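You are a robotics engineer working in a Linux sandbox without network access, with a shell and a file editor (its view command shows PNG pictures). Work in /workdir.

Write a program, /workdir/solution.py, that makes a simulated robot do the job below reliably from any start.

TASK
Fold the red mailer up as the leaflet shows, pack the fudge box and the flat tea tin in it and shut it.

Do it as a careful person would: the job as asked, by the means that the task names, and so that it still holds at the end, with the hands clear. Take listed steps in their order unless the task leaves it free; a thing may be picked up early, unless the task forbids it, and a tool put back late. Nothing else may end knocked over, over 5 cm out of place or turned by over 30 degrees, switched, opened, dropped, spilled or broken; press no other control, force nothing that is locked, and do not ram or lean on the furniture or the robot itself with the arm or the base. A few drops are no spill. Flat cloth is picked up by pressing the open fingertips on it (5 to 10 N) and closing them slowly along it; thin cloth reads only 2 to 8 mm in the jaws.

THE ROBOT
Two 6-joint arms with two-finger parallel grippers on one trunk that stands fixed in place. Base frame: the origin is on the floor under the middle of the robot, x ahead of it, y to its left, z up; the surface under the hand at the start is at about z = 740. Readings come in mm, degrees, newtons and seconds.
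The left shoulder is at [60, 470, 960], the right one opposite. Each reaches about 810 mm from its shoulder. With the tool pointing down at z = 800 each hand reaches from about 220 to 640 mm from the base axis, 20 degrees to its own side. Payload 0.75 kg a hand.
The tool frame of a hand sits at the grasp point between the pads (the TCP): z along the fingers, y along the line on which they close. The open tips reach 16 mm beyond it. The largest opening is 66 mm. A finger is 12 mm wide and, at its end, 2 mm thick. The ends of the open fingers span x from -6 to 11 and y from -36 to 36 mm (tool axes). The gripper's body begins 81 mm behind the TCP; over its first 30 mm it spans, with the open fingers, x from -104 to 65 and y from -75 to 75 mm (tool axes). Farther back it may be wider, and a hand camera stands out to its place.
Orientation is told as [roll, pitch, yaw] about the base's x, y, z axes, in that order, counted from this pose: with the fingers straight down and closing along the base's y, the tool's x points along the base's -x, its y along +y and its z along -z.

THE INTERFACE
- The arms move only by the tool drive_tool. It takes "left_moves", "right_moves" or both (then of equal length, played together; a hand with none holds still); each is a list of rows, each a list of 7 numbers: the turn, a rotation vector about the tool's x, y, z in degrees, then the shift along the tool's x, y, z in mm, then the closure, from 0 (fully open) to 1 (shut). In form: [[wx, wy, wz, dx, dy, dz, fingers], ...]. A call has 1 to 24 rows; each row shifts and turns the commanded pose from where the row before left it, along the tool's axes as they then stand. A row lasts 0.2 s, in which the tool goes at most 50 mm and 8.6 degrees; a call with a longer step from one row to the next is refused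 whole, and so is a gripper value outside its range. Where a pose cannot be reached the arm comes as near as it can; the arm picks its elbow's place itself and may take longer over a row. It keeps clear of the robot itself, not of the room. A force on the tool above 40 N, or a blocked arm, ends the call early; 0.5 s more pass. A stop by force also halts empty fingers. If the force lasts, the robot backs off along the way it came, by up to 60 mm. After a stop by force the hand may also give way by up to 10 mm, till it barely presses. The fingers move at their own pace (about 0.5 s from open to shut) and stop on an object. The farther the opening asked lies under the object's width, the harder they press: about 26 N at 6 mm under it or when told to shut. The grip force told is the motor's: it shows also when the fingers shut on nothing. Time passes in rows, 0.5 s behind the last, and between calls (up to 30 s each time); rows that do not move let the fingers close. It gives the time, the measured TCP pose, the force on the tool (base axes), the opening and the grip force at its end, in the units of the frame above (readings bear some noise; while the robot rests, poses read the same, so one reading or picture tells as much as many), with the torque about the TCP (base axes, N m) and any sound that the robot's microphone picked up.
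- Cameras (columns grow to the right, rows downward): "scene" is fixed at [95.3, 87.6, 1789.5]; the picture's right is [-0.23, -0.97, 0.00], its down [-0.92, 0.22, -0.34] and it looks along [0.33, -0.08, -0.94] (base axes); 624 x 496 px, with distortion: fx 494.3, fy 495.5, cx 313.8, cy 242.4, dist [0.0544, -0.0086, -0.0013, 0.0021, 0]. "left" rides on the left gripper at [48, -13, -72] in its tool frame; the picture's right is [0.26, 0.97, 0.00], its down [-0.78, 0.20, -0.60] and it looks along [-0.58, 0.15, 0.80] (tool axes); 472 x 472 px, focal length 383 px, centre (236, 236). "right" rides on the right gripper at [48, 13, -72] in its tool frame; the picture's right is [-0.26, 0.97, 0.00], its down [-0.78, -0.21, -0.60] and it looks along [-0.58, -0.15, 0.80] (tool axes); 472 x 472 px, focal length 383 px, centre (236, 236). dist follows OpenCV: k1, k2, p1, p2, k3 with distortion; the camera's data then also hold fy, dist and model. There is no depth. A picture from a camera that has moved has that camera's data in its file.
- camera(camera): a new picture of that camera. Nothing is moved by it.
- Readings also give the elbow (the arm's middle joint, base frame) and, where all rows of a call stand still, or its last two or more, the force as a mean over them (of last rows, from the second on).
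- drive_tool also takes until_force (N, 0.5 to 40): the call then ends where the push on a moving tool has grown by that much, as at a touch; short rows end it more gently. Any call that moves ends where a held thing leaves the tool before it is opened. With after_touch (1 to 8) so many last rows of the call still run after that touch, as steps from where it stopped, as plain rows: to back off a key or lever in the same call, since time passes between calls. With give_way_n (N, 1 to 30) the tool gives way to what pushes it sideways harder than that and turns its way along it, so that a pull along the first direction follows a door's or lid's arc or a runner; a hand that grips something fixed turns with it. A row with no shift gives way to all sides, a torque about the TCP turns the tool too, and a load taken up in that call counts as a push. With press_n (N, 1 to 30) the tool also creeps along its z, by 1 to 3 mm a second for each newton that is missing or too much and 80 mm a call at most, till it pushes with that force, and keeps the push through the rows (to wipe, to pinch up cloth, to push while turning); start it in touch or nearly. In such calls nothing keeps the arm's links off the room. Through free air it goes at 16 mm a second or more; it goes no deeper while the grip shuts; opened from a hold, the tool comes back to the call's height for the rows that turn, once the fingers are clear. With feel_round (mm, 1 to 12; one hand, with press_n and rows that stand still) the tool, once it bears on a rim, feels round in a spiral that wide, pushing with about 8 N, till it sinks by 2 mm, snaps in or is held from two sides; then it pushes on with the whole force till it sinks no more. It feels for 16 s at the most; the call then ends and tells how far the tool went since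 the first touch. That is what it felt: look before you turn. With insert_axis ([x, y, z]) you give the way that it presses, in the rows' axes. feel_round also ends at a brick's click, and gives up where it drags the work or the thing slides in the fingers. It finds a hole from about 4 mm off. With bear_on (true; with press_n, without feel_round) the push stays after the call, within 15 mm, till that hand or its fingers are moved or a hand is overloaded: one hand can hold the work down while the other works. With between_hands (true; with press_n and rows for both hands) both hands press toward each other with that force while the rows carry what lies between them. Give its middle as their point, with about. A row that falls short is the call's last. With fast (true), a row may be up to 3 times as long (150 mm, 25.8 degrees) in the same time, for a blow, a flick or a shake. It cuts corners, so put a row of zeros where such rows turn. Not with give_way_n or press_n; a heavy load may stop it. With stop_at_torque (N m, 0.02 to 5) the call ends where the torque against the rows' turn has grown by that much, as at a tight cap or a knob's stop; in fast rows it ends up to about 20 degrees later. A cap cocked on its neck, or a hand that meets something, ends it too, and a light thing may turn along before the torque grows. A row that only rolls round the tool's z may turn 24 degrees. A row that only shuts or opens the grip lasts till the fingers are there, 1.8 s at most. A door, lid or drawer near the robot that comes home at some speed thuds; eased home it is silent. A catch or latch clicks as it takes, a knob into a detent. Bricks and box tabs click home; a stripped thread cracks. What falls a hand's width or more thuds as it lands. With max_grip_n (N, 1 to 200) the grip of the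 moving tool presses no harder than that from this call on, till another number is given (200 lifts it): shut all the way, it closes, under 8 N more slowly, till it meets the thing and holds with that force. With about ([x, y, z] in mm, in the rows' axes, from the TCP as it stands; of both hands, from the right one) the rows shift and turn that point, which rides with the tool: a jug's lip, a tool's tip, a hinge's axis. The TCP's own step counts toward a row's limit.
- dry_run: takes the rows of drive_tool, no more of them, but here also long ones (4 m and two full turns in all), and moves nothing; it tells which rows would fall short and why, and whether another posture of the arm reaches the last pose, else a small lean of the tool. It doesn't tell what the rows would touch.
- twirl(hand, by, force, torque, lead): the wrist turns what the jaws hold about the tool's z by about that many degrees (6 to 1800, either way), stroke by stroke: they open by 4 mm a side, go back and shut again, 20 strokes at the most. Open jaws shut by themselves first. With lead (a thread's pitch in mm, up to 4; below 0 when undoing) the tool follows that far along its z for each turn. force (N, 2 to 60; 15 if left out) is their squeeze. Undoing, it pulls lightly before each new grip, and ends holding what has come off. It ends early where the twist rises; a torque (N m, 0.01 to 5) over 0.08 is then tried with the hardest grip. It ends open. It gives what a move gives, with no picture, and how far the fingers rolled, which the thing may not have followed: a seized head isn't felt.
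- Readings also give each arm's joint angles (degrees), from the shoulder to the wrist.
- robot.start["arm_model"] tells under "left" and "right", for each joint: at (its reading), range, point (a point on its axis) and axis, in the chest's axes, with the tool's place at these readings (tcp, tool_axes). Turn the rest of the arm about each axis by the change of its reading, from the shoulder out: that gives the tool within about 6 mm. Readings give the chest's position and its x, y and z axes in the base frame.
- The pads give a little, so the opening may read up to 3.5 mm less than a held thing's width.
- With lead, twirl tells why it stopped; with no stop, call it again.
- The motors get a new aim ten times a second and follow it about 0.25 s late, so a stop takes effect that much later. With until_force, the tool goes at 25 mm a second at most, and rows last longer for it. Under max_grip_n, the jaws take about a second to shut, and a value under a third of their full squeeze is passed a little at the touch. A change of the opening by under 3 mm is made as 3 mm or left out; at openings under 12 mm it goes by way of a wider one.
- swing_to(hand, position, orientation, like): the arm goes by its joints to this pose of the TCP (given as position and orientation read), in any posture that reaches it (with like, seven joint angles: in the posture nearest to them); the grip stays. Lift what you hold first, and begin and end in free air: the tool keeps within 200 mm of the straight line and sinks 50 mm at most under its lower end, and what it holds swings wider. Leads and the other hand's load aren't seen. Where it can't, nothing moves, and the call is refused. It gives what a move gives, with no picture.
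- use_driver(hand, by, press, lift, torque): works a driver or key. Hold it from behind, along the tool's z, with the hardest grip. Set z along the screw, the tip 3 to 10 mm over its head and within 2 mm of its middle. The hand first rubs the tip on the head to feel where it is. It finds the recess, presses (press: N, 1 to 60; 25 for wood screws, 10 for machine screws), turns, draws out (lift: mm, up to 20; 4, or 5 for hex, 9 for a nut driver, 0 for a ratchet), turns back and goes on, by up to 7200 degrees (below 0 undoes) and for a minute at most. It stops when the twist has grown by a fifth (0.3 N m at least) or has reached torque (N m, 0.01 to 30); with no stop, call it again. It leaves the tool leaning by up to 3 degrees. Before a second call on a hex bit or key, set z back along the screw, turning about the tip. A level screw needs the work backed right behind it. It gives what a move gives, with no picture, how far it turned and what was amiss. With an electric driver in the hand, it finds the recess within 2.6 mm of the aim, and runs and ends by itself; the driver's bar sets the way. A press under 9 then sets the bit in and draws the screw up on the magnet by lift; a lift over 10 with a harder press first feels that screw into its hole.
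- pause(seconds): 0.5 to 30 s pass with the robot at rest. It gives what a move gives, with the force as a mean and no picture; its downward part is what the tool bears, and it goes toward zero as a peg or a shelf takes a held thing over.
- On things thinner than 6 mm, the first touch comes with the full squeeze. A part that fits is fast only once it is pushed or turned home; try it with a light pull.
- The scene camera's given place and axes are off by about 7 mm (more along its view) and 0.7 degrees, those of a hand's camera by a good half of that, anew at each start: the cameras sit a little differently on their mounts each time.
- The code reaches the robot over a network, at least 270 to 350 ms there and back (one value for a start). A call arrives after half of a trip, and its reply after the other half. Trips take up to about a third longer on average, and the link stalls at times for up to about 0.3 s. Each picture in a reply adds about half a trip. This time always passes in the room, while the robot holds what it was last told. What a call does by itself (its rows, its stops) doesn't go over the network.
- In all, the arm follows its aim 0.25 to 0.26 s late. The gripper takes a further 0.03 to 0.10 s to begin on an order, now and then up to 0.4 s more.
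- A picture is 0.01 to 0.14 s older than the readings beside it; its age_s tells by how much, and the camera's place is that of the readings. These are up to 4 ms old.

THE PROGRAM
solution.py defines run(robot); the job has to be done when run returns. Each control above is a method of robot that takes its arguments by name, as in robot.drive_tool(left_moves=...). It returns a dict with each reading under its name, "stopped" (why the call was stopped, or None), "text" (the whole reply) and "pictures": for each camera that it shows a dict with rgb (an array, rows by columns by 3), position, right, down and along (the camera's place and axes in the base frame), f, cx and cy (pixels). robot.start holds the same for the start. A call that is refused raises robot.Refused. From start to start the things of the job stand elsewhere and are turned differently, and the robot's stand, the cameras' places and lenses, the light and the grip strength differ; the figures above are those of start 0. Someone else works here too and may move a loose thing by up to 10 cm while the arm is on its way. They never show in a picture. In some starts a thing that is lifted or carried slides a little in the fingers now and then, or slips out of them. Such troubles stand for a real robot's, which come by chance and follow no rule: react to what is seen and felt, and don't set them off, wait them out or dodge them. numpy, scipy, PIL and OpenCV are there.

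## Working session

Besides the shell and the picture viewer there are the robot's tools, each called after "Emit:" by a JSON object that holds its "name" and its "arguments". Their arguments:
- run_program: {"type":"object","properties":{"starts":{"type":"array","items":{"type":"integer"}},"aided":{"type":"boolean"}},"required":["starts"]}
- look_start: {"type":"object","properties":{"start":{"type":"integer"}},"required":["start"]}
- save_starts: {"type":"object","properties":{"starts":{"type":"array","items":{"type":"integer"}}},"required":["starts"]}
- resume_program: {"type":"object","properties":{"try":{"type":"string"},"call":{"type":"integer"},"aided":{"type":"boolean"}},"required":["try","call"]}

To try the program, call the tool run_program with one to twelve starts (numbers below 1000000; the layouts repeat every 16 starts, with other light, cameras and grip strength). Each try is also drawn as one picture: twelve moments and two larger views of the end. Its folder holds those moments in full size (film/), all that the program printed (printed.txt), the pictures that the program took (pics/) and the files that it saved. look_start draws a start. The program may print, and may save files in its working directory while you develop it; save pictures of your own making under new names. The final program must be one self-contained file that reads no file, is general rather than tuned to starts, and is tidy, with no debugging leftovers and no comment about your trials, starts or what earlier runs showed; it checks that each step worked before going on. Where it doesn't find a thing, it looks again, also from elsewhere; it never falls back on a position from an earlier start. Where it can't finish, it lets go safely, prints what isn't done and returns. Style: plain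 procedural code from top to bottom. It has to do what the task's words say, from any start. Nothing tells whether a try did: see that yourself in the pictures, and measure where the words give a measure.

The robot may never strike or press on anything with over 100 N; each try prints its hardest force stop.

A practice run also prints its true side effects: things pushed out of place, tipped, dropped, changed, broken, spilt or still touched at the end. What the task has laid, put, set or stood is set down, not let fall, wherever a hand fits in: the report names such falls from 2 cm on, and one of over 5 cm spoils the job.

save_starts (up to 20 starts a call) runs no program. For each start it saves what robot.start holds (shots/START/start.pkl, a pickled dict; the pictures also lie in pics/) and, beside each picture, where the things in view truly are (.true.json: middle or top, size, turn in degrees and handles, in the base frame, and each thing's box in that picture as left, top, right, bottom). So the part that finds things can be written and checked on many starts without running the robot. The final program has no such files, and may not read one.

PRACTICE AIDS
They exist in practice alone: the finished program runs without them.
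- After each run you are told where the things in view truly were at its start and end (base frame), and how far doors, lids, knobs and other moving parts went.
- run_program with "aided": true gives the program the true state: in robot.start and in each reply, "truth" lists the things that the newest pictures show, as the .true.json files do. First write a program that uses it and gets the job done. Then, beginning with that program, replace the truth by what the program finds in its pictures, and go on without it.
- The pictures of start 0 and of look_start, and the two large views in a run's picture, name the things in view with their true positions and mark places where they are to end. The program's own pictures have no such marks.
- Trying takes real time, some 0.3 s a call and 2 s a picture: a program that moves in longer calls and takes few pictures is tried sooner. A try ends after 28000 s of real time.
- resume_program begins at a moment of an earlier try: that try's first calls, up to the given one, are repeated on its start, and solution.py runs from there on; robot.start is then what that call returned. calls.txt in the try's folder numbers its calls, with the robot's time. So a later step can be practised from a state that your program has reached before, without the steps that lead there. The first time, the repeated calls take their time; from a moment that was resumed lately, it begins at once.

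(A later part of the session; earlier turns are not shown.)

```bash
cd /workdir; wc -l src/*.py dev/harness.py dev/full.py; cat dev/b.sh; cat dev/full.py; cat src/10_core.py
```

```text
  416 src/10_core.py
  275 src/20_blank.py
   44 src/30_model.py
  177 src/35_survey.py
  159 src/40_acts.py
   86 src/45_place.py
   60 src/50_walls.py
   51 src/55_ears.py
  142 src/60_rolls.py
   67 src/65_items.py
  136 src/70_pack.py
  150 src/80_lid.py
   54 src/90_run.py
  122 dev/harness.py
    3 dev/full.py
 1942 total
#!/bin/bash
cd /workdir; cat src/*.py dev/harness.py "$@" > solution.py; python3 -m py_compile solution.py && echo built
def main(robot):
    DEV['quiet']=1; DEV['tries']=2
    fold_and_pack(robot)
import re
from collections import defaultdict

import cv2
import numpy as np
from scipy.ndimage import gaussian_filter, map_coordinates
from scipy.optimize import minimize
from scipy.spatial.transform import Rotation

# Lengths are in mm, angles in degrees, forces in N.

SIDE = {"left": 1, "right": -1}
OTHER = {"left": "right", "right": "left"}
TABLE = 740.0
UP = np.array([0.0, 0.0, 1.0])
STATE = {"clicks": 0, "folds": defaultdict(float), "locked": set(), "items": {}}


class Failed(Exception):
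    """A step did not work."""


# ---------------------------------------------------------------- geometry

def unit(v):
    v = np.array(v, float)
    return v / np.linalg.norm(v)


def turn(vector):
    return Rotation.from_rotvec(vector, degrees=True).as_matrix()


def turn_of(matrix):
    return Rotation.from_matrix(matrix).as_rotvec(degrees=True)


def rot_x(a):
    c, s = np.cos(np.radians(a)), np.sin(np.radians(a))
    return np.array([[1, 0, 0], [0, c, -s], [0, s, c]])


def rot_y(a):
    c, s = np.cos(np.radians(a)), np.sin(np.radians(a))
    return np.array([[c, 0, s], [0, 1, 0], [-s, 0, c]])


def rot_z(a):
    c, s = np.cos(np.radians(a)), np.sin(np.radians(a))
    return np.array([[c, -s, 0], [s, c, 0], [0, 0, 1]])


def cos(a):
    return np.cos(np.radians(a))


def sin(a):
    return np.sin(np.radians(a))


def heading(v):
    return np.degrees(np.arctan2(v[1], v[0]))


def wrap(a, period=360):
    return (a + period / 2) % period - period / 2


def frame(z, x):
    """Tool axes with the fingers along z and the tool's x as near as can be to x."""
    z, x = unit(z), np.array(x, float)
    x = unit(x - z * (x @ z))
    return np.column_stack([x, np.cross(z, x), z])


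def fit(misfit, start, spread, scales, rounds=4, guess=None):
    """Least squares that heeds outliers less and less; `spread` is how far each unknown may be from `start`."""
    start, spread = np.array(start, float), np.array(spread, float)
    x, nudges = ((start if guess is None else guess) - start) / spread, np.minimum(0.02, 0.05 / spread)
    for scale in np.repeat(scales, rounds):
        r = misfit(start + x * spread)
        slopes = np.array([(misfit(start + (x + nudge) * spread) - r) / nudge.sum() for nudge in np.diag(nudges)]).T
        weighted = slopes.T / (1 + (r / scale) ** 2) / (2 * scale) ** 2
        x = x - np.linalg.solve(weighted @ slopes + np.eye(len(x)), weighted @ r + x)
    return start + x * spread


# ---------------------------------------------------------------- the arms

FLANGE = np.array([[0.0, 0, 1], [0, 1, 0], [-1, 0, 0]])
TOOL_DOWN = np.diag([-1.0, 1, -1])
LIMITS = np.array([[-175, 175], [-104, 70], [2, 178], [-175, 175], [-105, 126], [-175, 175.0]])
FRICTION = np.array([0.16, 1.15, 0.45, 0.14, 0.17, 0.22])  # degrees that a moving joint trails its aim
STIFFNESS = np.array([2.5, 3.2, 3.2, 1.4, 2.2, 0.4])  # N m per degree
PARKED = np.array([-10.0, -10, 80, 0, 100, 0])
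ALOFT = np.array([22.0, -4, 106])
WATCHING = np.r_[ALOFT, 14, 72, -82]
TIP = np.array([3.0, 0, 16])


def shoulder(hand):
    return np.array([60.0, 470 * SIDE[hand], 960])


def chain(hand, q):
    """TCP, tool axes, and a point on and the axis of each joint."""
    s, base = SIDE[hand], shoulder(hand)
    a0 = rot_z(-s * q[0])
    a1 = a0 @ rot_y(q[1])
    a2 = a1 @ rot_y(q[2] - 90)
    a3 = a2 @ rot_x(-s * q[3])
    a4 = a3 @ rot_y(q[4])
    a5 = a4 @ rot_x(-s * q[5])
    elbow = base + a1 @ [60, 0, 300]
    wrist = elbow + 300 * a2[:, 0]
    points = np.array([base, base, elbow, wrist, wrist, wrist])
    axes = np.array([-s * UP, a0[:, 1], a1[:, 1], -s * a2[:, 0], a3[:, 1], -s * a4[:, 0]])
    return wrist + 199.7 * a5[:, 0], a5 @ FLANGE, points, axes


def forward(hand, q):
    return chain(hand, q)[:2]


def inverse(hand, p, axes, near=(0, 0, 0, 0, 60, 0)):
    """Joint angles for a TCP pose, or None where it is out of reach."""
    s, flange = SIDE[hand], axes @ FLANGE.T
    w = p - 199.7 * flange[:, 0] - shoulder(hand)
    span, upper, crook = np.linalg.norm(w), np.hypot(60, 300), np.arctan2(60, 300)
    if not 100 < span < upper + 299.5:
        return None
    at_shoulder = np.arccos((upper ** 2 + span ** 2 - 300 ** 2) / (2 * upper * span))
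    at_elbow = np.arccos((upper ** 2 + 300 ** 2 - span ** 2) / (2 * upper * 300))
    lift = np.degrees(np.arctan2(np.hypot(w[0], w[1]), w[2]) - at_shoulder - crook)
    bend = np.degrees(np.pi - at_elbow + crook)
    m = (rot_z(heading(w)) @ rot_y(lift + bend - 90)).T @ flange
    found = [np.array([-s * heading(w), lift, bend, -s * heading((-k * m[2, 0], k * m[1, 0])),
                       k * np.degrees(np.arccos(np.clip(m[0, 0], -1, 1))), -s * heading((k * m[0, 2], k * m[0, 1]))])
             for k in (1, -1)]
    return min(found, key=lambda q: np.abs(q - near)[3:].sum())


def within_limits(q, margin=2):
    return q is not None and np.all(q > LIMITS[:, 0] + margin) and np.all(q < LIMITS[:, 1] - margin)


def joint_torques(hand, q, point, force):
    _, _, points, axes = chain(hand, q)
    return (np.cross((point - points) / 1000, force) * axes).sum(1)


def sag(hand, q):
    """How far the joints settle beyond their aim under the arm's weight."""
    p, axes, points, _ = chain(hand, q)
    masses = ((0.8, 0.4 * points[0] + 0.6 * points[2]), (0.7, (points[2] + points[3]) / 2), (0.9, p - 125 * axes[:, 2]))
    out = rot_z(-SIDE[hand] * q[0])[:, 0]
    torque = sum(0.00981 * mass * (centre - points[0]) @ out for mass, centre in masses)
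    return np.array([0, 1.4 + 0.22 * (torque - 7.3), 0.1, 0, 0, 0])


def read_pose(hand):
    reply = STATE["reply"]
    axes = Rotation.from_euler("xyz", reply[hand + "_orientation"], degrees=True).as_matrix() @ TOOL_DOWN
    return np.array(reply[hand + "_position"], float), axes


def read_joints(hand):
    told = np.delete(np.array(STATE["reply"][hand + "_joint angles"], float), 2)
    q = inverse(hand, *read_pose(hand), told)
    return told if q is None or np.abs(q - told).max() > 1 else (q + told) / 2


def true_joints(hand):
    return read_joints(hand) + STATE[hand]["offset"]


def true_pose(hand):
    """Where the TCP is, going by the readings and the calibration."""
    q, (p, axes) = read_joints(hand), read_pose(hand)
    p0, axes0 = forward(hand, q)
    p1, axes1 = forward(hand, q + STATE[hand]["offset"])
    return p + p1 - p0, axes1


def true_point(hand, point=TIP):
    p, axes = true_pose(hand)
    return p + axes @ point


def wanted_pose(hand):
    return forward(hand, STATE[hand]["want"])


def opening(hand):
    return STATE["reply"][hand + "_grip_width"]


def lag(hand):
    """How far the fingertips are from where they are wanted."""
    p, axes = wanted_pose(hand)
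    return true_point(hand) - p - axes @ TIP


def force_on(hand):
    reply = STATE["reply"]
    return np.array(reply.get(hand + "_mean force", reply[hand + "_wrist_force"]), float)


def start_from_here(hand):
    """After a stop the robot holds both arms where they are."""
    arm = STATE[hand]
    arm.update(want=true_joints(hand), way=np.zeros(6), trim=np.zeros(6), push=np.zeros(3))
    arm["aim"] = aim_for(hand)


def aim_for(hand):
    """The pose to command so that the soft joints come to the wanted angles and give the wanted push."""
    arm = STATE[hand]
    q = arm["want"]
    p, axes = forward(hand, q)
    load = joint_torques(hand, q, p + axes @ TIP, arm["push"]) / STIFFNESS
    aim = q - arm["offset"] - sag(hand, q) + FRICTION * arm["way"] + arm["trim"] + load
    return forward(hand, np.clip(aim, LIMITS[:, 0] + 1, LIMITS[:, 1] - 1))


def send(robot, aims, **options):
    """Plays lists of (position, axes, closure), one list for each hand; returns how many rows were left by a stop."""
    count = len(next(iter(aims.values())))
    for first in range(0, count, 24):
        moves = {}
        for hand, poses in aims.items():
            p, axes = STATE[hand]["aim"]
            moves[hand + "_moves"] = []
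            for p1, axes1, closure in poses[first:first + 24]:
                row = [*turn_of(axes.T @ axes1), *axes.T @ (p1 - p), closure]
                moves[hand + "_moves"].append([float(v) for v in row])
                p, axes = p1, axes1
            STATE[hand]["aim"] = p, axes
        STATE["reply"] = robot.drive_tool(**moves, **options)
        STATE["clicks"] += "click" in str(STATE["reply"].get("heard"))
        if STATE["reply"]["stopped"]:
            for hand in SIDE:
                start_from_here(hand)
            row = re.search(r"row (\d+)", STATE["reply"]["stopped"])
            return max(count - first - (int(row.group(1)) if row else 1) + 1, 1)
    return 0


def limit_grip(robot, hand, force=200):
    send(robot, {hand: [(*STATE[hand]["aim"], 1 - STATE[hand]["gap"] / 66)]}, max_grip_n=force)


def aim_rows(paths, rest):
    """The poses to command for joint paths, and for each the step of the paths that it belongs to."""
    aims, steps = {hand: [] for hand in paths}, []

    def add_row(step):
        new = {hand: aim_for(hand) for hand in paths}
        old = {hand: aims[hand][-1][:2] if aims[hand] else STATE[hand]["aim"] for hand in paths}
        turns = {hand: turn_of(old[hand][1].T @ new[hand][1]) for hand in paths}
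        parts = int(max(max(np.linalg.norm(new[h][0] - old[h][0]) / 48, np.linalg.norm(turns[h]) / 8.4) for h in paths)) + 1
        steps.extend([step] * parts)
        for hand in paths:
            for k in np.arange(1, parts + 1) / parts:
                aims[hand].append((old[hand][0] + k * (new[hand][0] - old[hand][0]), old[hand][1] @ turn(k * turns[hand]),
                                   float(np.clip(1 - STATE[hand]["gap"] / 66, 0, 1))))

    for i in range(max(len(path) for path in paths.values()) + rest):
        now = {hand: path[min(i, len(path) - 1)] for hand, path in paths.items()}
        reverses = False
        for hand, (q, _, _) in now.items():
            arm = STATE[hand]
            way = np.clip(arm["way"] + (q - arm["want"]) / 0.06, -1, 1)
            reverses |= np.any((np.abs(way - arm["way"]) * FRICTION > 0.8) & (np.abs(q - arm["want"]) > 0.15))
            arm["way"] = way
        if reverses:
            add_row(i)
        for hand, (q, gap, push) in now.items():
            STATE[hand].update(want=q, gap=gap, push=push)
        add_row(i)
    return aims, steps


def follow(robot, paths, rest=1, carrying=False):
    """Plays lists of (true joint angles, opening, push), one list for each hand.

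    Card that slides between the fingers counts to the robot as lost: that ends the move only while `carrying`."""
    for _ in range(6):
        holding = {hand: [(STATE[hand]["want"], STATE[hand]["gap"], STATE[hand]["push"])] for hand in SIDE
                   if hand not in paths and STATE[hand]["push"].any()}
        aims, steps = aim_rows(paths, rest)
        left = send(robot, aims)
        if not left:
            return
        if carrying or "held thing" not in STATE["reply"]["stopped"]:
            break
        paths = {hand: path[min(max(steps[-left] - 1, 0), len(path) - 1):] for hand, path in paths.items()}
        paths.update(holding)
        for hand, path in paths.items():
            STATE[hand]["gap"] = path[0][1]
    raise Failed(f"a move was stopped ({STATE['reply']['stopped']})")


def station(point, axes, at=TIP, gap=None, push=(0, 0, 0)):
    """A pose on the way: the tool's point `at` lies on `point`; the opening and push are those on arrival."""
    return dict(point=np.array(point, float), axes=axes, at=np.array(at, float), gap=gap, push=np.array(push, float))


def plan(routes, step=6.0, swing=6.0):
    """Joint paths through lists of stations; the hands pass their n-th stations together."""
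    paths = {hand: [] for hand in routes}
    now = {hand: (STATE[hand]["want"], STATE[hand]["gap"], STATE[hand]["push"]) for hand in routes}
    for i in range(max(len(route) for route in routes.values())):
        legs, rows = {}, 1
        for hand, route in routes.items():
            goal = route[min(i, len(route) - 1)]
            p, axes = forward(hand, now[hand][0])
            start, vector = p + axes @ goal["at"], turn_of(axes.T @ goal["axes"])
            gap = now[hand][1] if goal["gap"] is None else goal["gap"]
            legs[hand] = goal, start, axes, vector, gap
            rows = max(rows, np.linalg.norm(goal["point"] - start) / step, np.linalg.norm(vector) / swing,
                       abs(gap - now[hand][1]) / (4 * step), np.linalg.norm(goal["push"] - now[hand][2]) / 5)
        rows = int(np.ceil(rows - 0.01))
        for hand, (goal, start, axes, vector, gap) in legs.items():
            q, gap0, push0 = now[hand]
            for k in np.arange(1, rows + 1) / rows:
                turned = axes @ turn(k * vector)
                point = start + k * (goal["point"] - start)
                q = inverse(hand, point - turned @ goal["at"], turned, q)
                if not within_limits(q, -3):
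                    raise Failed(f"the {hand} arm cannot reach {np.round(point)}")
                paths[hand].append((q, gap0 + k * (gap - gap0), push0 + k * (goal["push"] - push0)))
            now[hand] = paths[hand][-1]
    return paths


def move(robot, routes, step=6.0, swing=6.0, rest=1, carrying=False):
    follow(robot, plan(routes, step, swing), rest, carrying)


def squeeze(robot, hand, gap):
    """Opens or shuts the jaws where they are, and gives the opening that they come to."""
    follow(robot, {hand: [(STATE[hand]["want"], gap, STATE[hand]["push"])]}, rest=3)
    return opening(hand)


def dwell(robot, seconds):
    """A crease that is held bent for a while springs back less."""
    STATE["reply"] = robot.pause(seconds=seconds)


def settle(robot, hands, within=1.0, tries=3):
    """Trims the aim of free hands until their fingertips are where they are wanted."""
    for _ in range(tries):
        paths = {}
        for hand in hands:
            arm = STATE[hand]
            p, axes = wanted_pose(hand)
            if np.linalg.norm(true_point(hand) - p - axes @ TIP) > within:
                error = arm["want"] - true_joints(hand)
                moves = np.abs(error) > [0.05, 0.08, 0.1, 0.15, 0.15, 0.3]
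                arm["way"] = np.where(moves, np.sign(error), arm["way"])
                arm["trim"] = np.clip(arm["trim"] + np.where(moves, 0.8 * error, 0), -1, 1)
                paths[hand] = [(arm["want"], arm["gap"], arm["push"])]
        if not paths:
            return
        follow(robot, paths)


def joint_line(hand, q0, q1, step=40.0):
    count = 1
    while True:
        line = [q0 + (q1 - q0) * k / count for k in range(count + 1)]
        poses = [forward(hand, q) for q in line]
        if all(np.linalg.norm(a[0] - b[0]) < step and np.linalg.norm(turn_of(a[1].T @ b[1])) < 7.5
               for a, b in zip(poses, poses[1:])):
            return line[1:]
        count += max(1, count // 4)


def swing_joints(robot, goals, gap=None, step=40.0, rest=2):
    """Takes hands through free air, by their joints, through lists of joint angles."""
    paths = {}
    for hand, postures in goals.items():
        line = [STATE[hand]["want"]]
        for q in postures:
            line += joint_line(hand, line[-1], q, step)
        line.insert(-1, 0.3 * line[-2] + 0.7 * line[-1])
        paths[hand] = [(q, STATE[hand]["gap"] if gap is None else gap, np.zeros(3)) for q in line[1:]]
        STATE[hand]["trim"] = 0.5 * STATE[hand]["trim"]
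    follow(robot, paths, rest)


def swing_to(robot, hand, q):
    """Lets the robot itself bring a free hand to a posture; its aim is known afterwards."""
    STATE[hand].update(want=q, way=np.zeros(6), trim=np.zeros(6), push=np.zeros(3))
    p, axes = aim_for(hand)
    angles = Rotation.from_matrix(axes @ TOOL_DOWN).as_euler("xyz", degrees=True)
    STATE["reply"] = robot.swing_to(hand=hand, position=p.tolist(), orientation=angles.tolist(),
                                    like=np.insert(q, 2, 0).tolist())
    STATE[hand]["aim"] = p, axes
    if STATE["reply"]["stopped"]:
        for hand in SIDE:
            start_from_here(hand)


def take_arms(robot):
    """Parks both arms, out of the scene camera's way, at a known aim."""
    STATE["reply"] = robot.start
    for hand in SIDE:
        p, axes = read_pose(hand)
        picture = robot.start["pictures"][hand]
        STATE[hand] = dict(offset=np.zeros(6), gap=66.0, lens=axes.T @ (picture["position"] - p),
                           view=axes.T @ camera_axes(picture))
    for hand in SIDE:
        swing_to(robot, hand, PARKED)
```

```bash
cd /workdir; cat src/20_blank.py src/30_model.py
```

```text
# ---------------------------------------------------------------- pictures

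def camera_axes(picture):
    u, _, v = np.linalg.svd(np.column_stack([picture["right"], picture["down"], picture["along"]]))
    return u @ v


def look(robot, name):
    """A new picture, with the camera's place and axes as calibrated."""
    picture = dict(robot.camera(camera=name)["pictures"][name], name=name)
    if name == "scene":
        picture["place"], picture["axes"] = STATE.get("scene", (picture["position"], camera_axes(picture)))
    else:
        p, axes = true_pose(name)
        picture.update(place=p + axes @ STATE[name]["lens"], axes=axes @ STATE[name]["view"], joints=read_joints(name))
    return picture


def project(picture, points):
    d = (np.asarray(points, float) - picture["place"]) @ picture["axes"]
    depth = np.maximum(d[..., 2], 1.0)
    x, y = d[..., 0] / depth, d[..., 1] / depth
    if "dist" in picture:
        k1, k2, p1, p2, k3 = picture["dist"]
        r = x * x + y * y
        gain = 1 + r * (k1 + r * (k2 + r * k3))
        x, y = x * gain + 2 * p1 * x * y + p2 * (r + 2 * x * x), y * gain + p1 * (r + 2 * y * y) + 2 * p2 * x * y
    return np.stack([picture["cx"] + picture["f"] * x, picture["cy"] + picture.get("fy", picture["f"]) * y], -1)


def sight_lines(picture, pixels):
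    """Directions to pixels, in the camera's own axes."""
    if not len(pixels):
        return np.zeros((0, 3))
    matrix = np.array([[picture["f"], 0, picture["cx"]], [0, picture.get("fy", picture["f"]), picture["cy"]], [0, 0, 1]])
    xy = cv2.undistortPoints(np.array(pixels, float).reshape(-1, 1, 2), matrix, np.array(picture.get("dist", np.zeros(5))))
    return np.c_[xy[:, 0], np.ones(len(xy))]


def on_level(place, axes, lines, height):
    """Where lines of sight meet a level plane, and how far away that is."""
    w = lines @ axes.T
    reach = (height - place[2]) / np.minimum(w[:, 2], -0.05)
    return place + reach[:, None] * w, reach


def sample(image, pixels):
    return map_coordinates(image, [pixels[..., 1], pixels[..., 0]], order=1, mode="nearest")


def redness(rgb):
    """How red each pixel is, whatever the light, and how bright."""
    a = gaussian_filter(rgb.astype(np.float32), (0.7, 0.7, 0))
    return (a[..., 0] - a[..., 1]) / (a.sum(-1) + 30), a.mean(-1)


def mask_edge(mask, shortest, step):
    """Pixels on the border of a mask, with their outward normals."""
    contours, _ = cv2.findContours(mask, cv2.RETR_LIST, cv2.CHAIN_APPROX_NONE)
    points = np.vstack([c[:, 0] for c in contours if len(c) > shortest] + [np.zeros((0, 2))])[::step]
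    points = points[np.all((points > 6) & (points < np.array(mask.shape[::-1]) - 7), axis=1)]
    down, right = np.gradient(gaussian_filter(mask.astype(np.float32), 2))
    normals = -np.c_[sample(right, points), sample(down, points)]
    return points, normals / (np.linalg.norm(normals, axis=1)[:, None] + 1e-9)


def sharpen(image, points, normals):
    """Moves edge pixels to where the image falls most steeply along their normals."""
    t = np.arange(-3, 3.01, 0.25)
    fall = np.maximum(-np.diff(sample(image, points[:, None] + t[:, None] * normals[:, None]), axis=1), 0) ** 2
    return points + normals * ((fall * (t[1:] - 0.125)).sum(1) / (fall.sum(1) + 1e-9))[:, None]


def red_edge(picture, step=3):
    """Lines of sight to where red card borders on the table."""
    rgb = picture["rgb"]
    red, bright = redness(rgb)
    mask = cv2.morphologyEx((red > 0.2).astype(np.uint8), cv2.MORPH_OPEN, np.ones((3, 3)))
    points, normals = mask_edge(mask, 25, step)
    outside = points + (4 if picture["name"] == "scene" else 8) * normals
    good = (sample(bright, outside) > 0.75 * sample(bright, points - 4 * normals)) & (sample(red, outside) < 0.17)
    excess = gaussian_filter(rgb[..., 0].astype(np.float32) - rgb[..., 1], 0.7)
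    return sight_lines(picture, sharpen(excess, points[good], normals[good]))


# ---------------------------------------------------------------- the flat blank
# The mailer's own frame has its origin under the middle of the base, x along
# the base's long side and y towards the lid.

CARD = 3.0
HALF_OUTLINE = np.array(
    [(10 * sin(a), -109.8 + 10 * cos(a)) for a in range(0, 91, 18)]
    + [(85, -109.8), (85, -107.5), (108, -105.9), (131.8, -91.8), (131.8, -56), (129, -54.5), (86, -54.5), (86, -53),
       (146.5, -53), (146.5, -48.5), (153, -48.5), (208.7, -45.6), (208.7, 45.6), (153, 48.5), (146.5, 48.5),
       (146.5, 53), (86, 53), (86, 54.5), (129, 54.5), (131.8, 56), (131.8, 91.8), (108, 105.9), (85, 107.5),
       (85, 109.8), (77.3, 109.8), (77.3, 112), (90, 115.3), (100.8, 122.3), (112.6, 134.4), (125.6, 153.8),
       (125.6, 185.3), (77.3, 202.3), (77.3, 209), (72.2, 209)]
    + [(51.2 + 21 * cos(a), 240 + 21 * sin(a)) for a in range(0, 91, 18)])
OUTLINE = np.vstack([HALF_OUTLINE, HALF_OUTLINE[::-1] * [-1, 1]])


def distance_map():
    """Signed distance from the blank's outline, in quarter millimetre cells."""
    inside = np.zeros((480 * 4, 560 * 4), np.uint8)
    slots = [np.array([(79, -11), (83.8, -11), (83.8, 11), (79, 11)]) * [s, 1] for s in (1, -1)]
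    for polygon, value in ((OUTLINE, 1), (slots[0], 0), (slots[1], 0)):
        cv2.fillPoly(inside, [np.round((polygon + [280, 170]) * 64).astype(np.int32)], value, shift=4)
    return (cv2.distanceTransform(1 - inside, cv2.DIST_L2, 0) - cv2.distanceTransform(inside, cv2.DIST_L2, 0)) / 4


OUTLINE_DISTANCE = distance_map()


def to_room(points, box=None):
    x, y, yaw = STATE["box"] if box is None else box
    return np.asarray(points, float) @ rot_z(yaw).T + [x, y, TABLE]


def to_box(points, box=None):
    x, y, yaw = STATE["box"] if box is None else box
    return (np.asarray(points, float) - [x, y, TABLE]) @ rot_z(yaw)


def outline_misfit(box, place, axes, lines):
    """How far edge points lie off the flat blank's outline, in about pixels."""
    points, reach = on_level(place, axes, lines, TABLE + CARD)
    return sample(OUTLINE_DISTANCE, (to_box(points, box)[:, :2] + [280, 170]) * 4) * 380 / reach


def table_view(picture, height, cell):
    """The picture laid onto a level plane, with the places of its cells; rows run along y, columns along x."""
    x, y = np.meshgrid(np.arange(-150, 950, cell), np.arange(-700, 700, cell))
    pixels = project(picture, np.stack([x, y, np.full(x.shape, height)], -1)).astype(np.float32)
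    return cv2.remap(np.ascontiguousarray(picture["rgb"]), pixels[..., 0], pixels[..., 1], cv2.INTER_LINEAR), x, y


def find_blank(picture):
    """Place and turn of the flat blank in a scene picture, or None."""
    view, x, y = table_view(picture, TABLE + CARD, 4.0)
    red, _ = redness(view)
    wood = (view[..., 0].astype(float) > 1.25 * view[..., 2] + 8) & (red < 0.17)
    evidence = ((red > 0.2) * 1.0 - wood).astype(np.float32)
    best = (0.0, None)
    for yaw in range(-180, 180, 4):
        shape = np.zeros((141, 141), np.float32)
        cv2.fillPoly(shape, [np.round((OUTLINE @ rot_z(yaw)[:2, :2].T / 4 + 70) * 16).astype(np.int32)], 1, shift=4)
        _, score, _, (column, row) = cv2.minMaxLoc(cv2.matchTemplate(evidence, shape, cv2.TM_CCORR))
        if score / shape.sum() > best[0]:
            best = score / shape.sum(), np.array([x[0, column + 70], y[row + 70, 0], yaw], float)
    if best[0] < 0.45:
        return None
    lines = red_edge(picture, 1)
    return fit(lambda box: outline_misfit(box, picture["place"], picture["axes"], lines), best[1], [20, 20, 10], [2, 0.4])


# ---------------------------------------------------------------- calibration

HAND_CORNERS = np.array([[3, 36, 16], [3, -36, 16], [0, 75, -81], [0, -75, -81], [0, 59, -50], [0, -59, -50],
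                         [-104, 25, -85], [-104, -25, -85], [65, 0, -85]])


def own_fingers(pictures):
    """Pixels on the border of the hand's own open fingers, which stay put in all of its pictures, and their area."""
    image = gaussian_filter(np.percentile([p["rgb"][..., 0] for p in pictures], 80, axis=0).astype(np.float32), 0.7)
    mask = cv2.morphologyEx((image < 0.55 * np.median(image[60:300, 150:320])).astype(np.uint8), cv2.MORPH_OPEN,
                            np.ones((3, 3)))
    points, normals = mask_edge(mask, 300, 3)
    near_tips = points[:, 1] < 330
    return sharpen(-image, points[near_tips], normals[near_tips]), cv2.dilate(mask, np.ones((5, 5))) > 0


def finger_misfit(picture, lens, view, pixels):
    misfit = np.full(len(pixels), 1e3)
    for s in (1, -1):
        corners = np.array([[26, 55.5 * s, -44], [8.1, 34.1 * s, 16], [8.1, 33.1 * s, 16], [-2.1, 33.1 * s, 16],
                            [-20, 38 * s, -44]])
        seen = project(dict(picture, place=lens, axes=view), corners)
        for a, b in zip(seen, seen[1:]):
            off = pixels - a - np.clip((pixels - a) @ (b - a) / ((b - a) @ (b - a)), 0, 1)[:, None] * (b - a)
            signed = np.linalg.norm(off, axis=1) * np.sign(s * (off @ [(b - a)[1], -(b - a)[0]]))
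            misfit = np.where(np.abs(signed) < np.abs(misfit), signed, misfit)
    return misfit


def in_free_air(hand, line, floor):
    """Whether a hand stays above `floor`, off the robot's platform and short of the leaflet along a joint path."""
    for q in line:
        p, axes = forward(hand, q)
        corners = p + HAND_CORNERS @ axes.T
        if corners[:, 2].min() < floor or corners[:, 0].max() > 570 or np.any((corners[:, 0] < 215) & (corners[:, 2] < 870)):
            return False
    return True


def calibration_postures(hand, count):
    """Postures, as unlike each other as can be, from which a hand's camera sees much of the blank."""
    dice, postures = np.random.default_rng(0), []
    for _ in range(4000):
        target = to_room([dice.uniform(-90, 90), dice.uniform(-30, 130), 0])
        out, lean = unit((target - shoulder(hand)) * [1, 1, 0]), dice.uniform(0, 55)
        axes = frame(rot_z(dice.uniform(-70, 70)) @ out * sin(lean) - cos(lean) * UP, rot_z(dice.uniform(-100, 100)) @ -out)
        gaze = axes @ STATE[hand]["view"] @ unit([0, -0.2, 1])
        q = inverse(hand, target - gaze * dice.uniform(250, 380) - axes @ STATE[hand]["lens"], axes)
        if gaze[2] < -0.78 and within_limits(q, 8) and q[4] > 15 and abs(q[3]) < 80 and q[2] > 40 and in_free_air(hand, [q], 820):
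            postures.append(q)
    chosen, scale = postures[:1], np.array([10, 12, 15, 25, 15, 60])
    while len(chosen) < count:
        chosen.append(max(postures, key=lambda q: min(np.linalg.norm((q - c) / scale) for c in chosen)))
    order = [STATE[hand]["want"]]
    while chosen:
        chosen.sort(key=lambda q: -np.abs(q - order[-1]).max())
        q = chosen.pop()
        if in_free_air(hand, joint_line(hand, order[-1], q), 790):
            order.append(q)
    return order[1:]


def fit_calibration(scene, views, box):
    """Joint offsets, camera mounts and the blank's place that make all pictures agree; and the misfit left."""
    edges = {hand: [red_edge(p, 8) for p in views[hand]] for hand in SIDE}
    fingers = {hand: own_fingers(views[hand]) for hand in SIDE}
    scene_lines = red_edge(scene, 2)
    scene_lines = scene_lines[np.abs(outline_misfit(box, scene["place"], scene["axes"], scene_lines)) < 3]
    spread = np.r_[np.tile([0.7, 0.4, 0.4, 3, 2, 3, 6, 6, 6, 0.4, 0.4, 0.4], 2), 7, 7, 12, 0.8, 0.8, 0.8, 50, 50, 10]

    def unpack(x):
        arms = {hand: dict(offset=v[:6], lens=STATE[hand]["lens"] + v[6:9], view=turn(v[9:]) @ STATE[hand]["view"],
                           fingers=fingers[hand][1]) for hand, v in zip(SIDE, x[:24].reshape(2, 12))}
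        return arms, (scene["place"] + x[24:27], turn(x[27:30]) @ scene["axes"]), box + x[30:]

    def misfits(x):
        arms, camera, blank = unpack(x)
        parts = [2 * outline_misfit(blank, *camera, scene_lines)]
        for hand, arm in arms.items():
            parts.append(finger_misfit(views[hand][0], arm["lens"], arm["view"], fingers[hand][0]))
            for picture, lines in zip(views[hand], edges[hand]):
                p, axes = forward(hand, picture["joints"] + arm["offset"])
                parts.append(outline_misfit(blank, p + axes @ arm["lens"], axes @ arm["view"], lines))
        return parts

    x = fit(lambda x: np.concatenate(misfits(x)), np.zeros(len(spread)), spread, [15, 6, 2, 0.7], 6)
    return unpack(x), [np.median(np.abs(part)) for part in misfits(x) if len(part) > 15]


def locate_blank(robot):
    for _ in range(3):
        scene = look(robot, "scene")
        box = find_blank(scene)
        if box is not None:
            STATE["box"] = box
            return scene
    raise Failed("the flat mailer is not to be seen")


def calibrate(robot):
    """Uses the flat blank as a target to find where the joints and cameras truly are."""
    for _ in range(4):
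        scene, views = locate_blank(robot), {hand: [] for hand in SIDE}
        box = STATE["box"]
        for hand in SIDE:
            for q in calibration_postures(hand, 7):
                swing_joints(robot, {hand: [q]}, gap=66.0)
                views[hand].append(look(robot, hand))
            swing_joints(robot, {hand: [PARKED]})
        locate_blank(robot)
        if np.abs(wrap(STATE["box"] - box)).max() < 1:
            (arms, camera, box), misfit = fit_calibration(scene, views, box)
            if np.percentile(misfit, 80) < 1.3:
                STATE.update(scene=camera, box=box)
                for hand in SIDE:
                    STATE[hand].update(arms[hand], want=STATE[hand]["want"] + arms[hand]["offset"])
                return
    raise Failed("the hands' pictures of the flat mailer do not agree with each other")


# ---------------------------------------------------------------- the mailer's panels

END = {"left": -1, "right": 1}  # the end of the base, along its x, that each hand works on


def mirrored(half):
    return half + [(-x, y) for x, y in half[::-1]]


def panel_table():
    """For each panel: the panel that it hangs on, the way out from that, the crease's place and the outline."""
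    ear = [(85, 54.5), (129, 54.5), (131.8, 56), (131.8, 91.8), (108, 105.9), (85, 107.5)]
    wing = [(77.3, 112), (90, 115.3), (100.8, 122.3), (112.6, 134.4), (125.6, 153.8), (125.6, 185.3), (77.3, 202.3)]
    tuck = [(72.2, 209)] + [(51.2 + 21 * cos(a), 240 + 21 * sin(a)) for a in (0, 30, 60, 90)]
    table = {"base": (None, (0, 0), 0, mirrored([(88, -51.5), (88, 51.5)])),
             "front": ("base", (0, -1), 51.5, mirrored([(85, -51.5), (85, -109.8)])),
             "back": ("base", (0, 1), 51.5, mirrored([(85, 51.5), (85, 110)])),
             "lid": ("back", (0, 1), 110, mirrored([(77.3, 110), (77.3, 209)])),
             "tuck": ("lid", (0, 1), 209, mirrored(tuck))}
    for side, s in END.items():
        for name, parent, outline in (
                ("front ear", "front", [(x, -y) for x, y in ear]), ("back ear", "back", ear), ("wing", "lid", wing),
                ("outer", "base", [(88, -53), (146.5, -53), (146.5, 53), (88, 53)]),
                ("top", side + " outer", [(146.5, -48.5), (153, -48.5), (153, 48.5), (146.5, 48.5)]),
                ("inner", side + " top", [(153, -48.5), (208.7, -45.6), (208.7, 45.6), (153, 48.5)])):
            table[f"{side} {name}"] = parent, (s, 0), outline[0][0], [(s * x, y) for x, y in outline]
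    return {name: (parent, np.array([*out, 0.0]), crease, np.array([(x, y, CARD / 2) for x, y in outline]))
            for name, (parent, out, crease, outline) in table.items()}


PANELS = panel_table()


def panel_poses(folds):
    """Axes and origin that take each panel from the flat blank to where the folds put it."""
    poses = {"base": (np.eye(3), np.zeros(3))}
    for name, (parent, out, crease, _) in list(PANELS.items())[1:]:
        angle, pivot = folds.get(name, 0.0), out * crease + UP * CARD / 2
        bend = rot_x(out[1] * angle) if out[1] else rot_y(-out[0] * angle)
        axes, origin = poses[parent]
        poses[name] = axes @ bend, origin + axes @ (pivot - bend @ pivot)
    return poses
```

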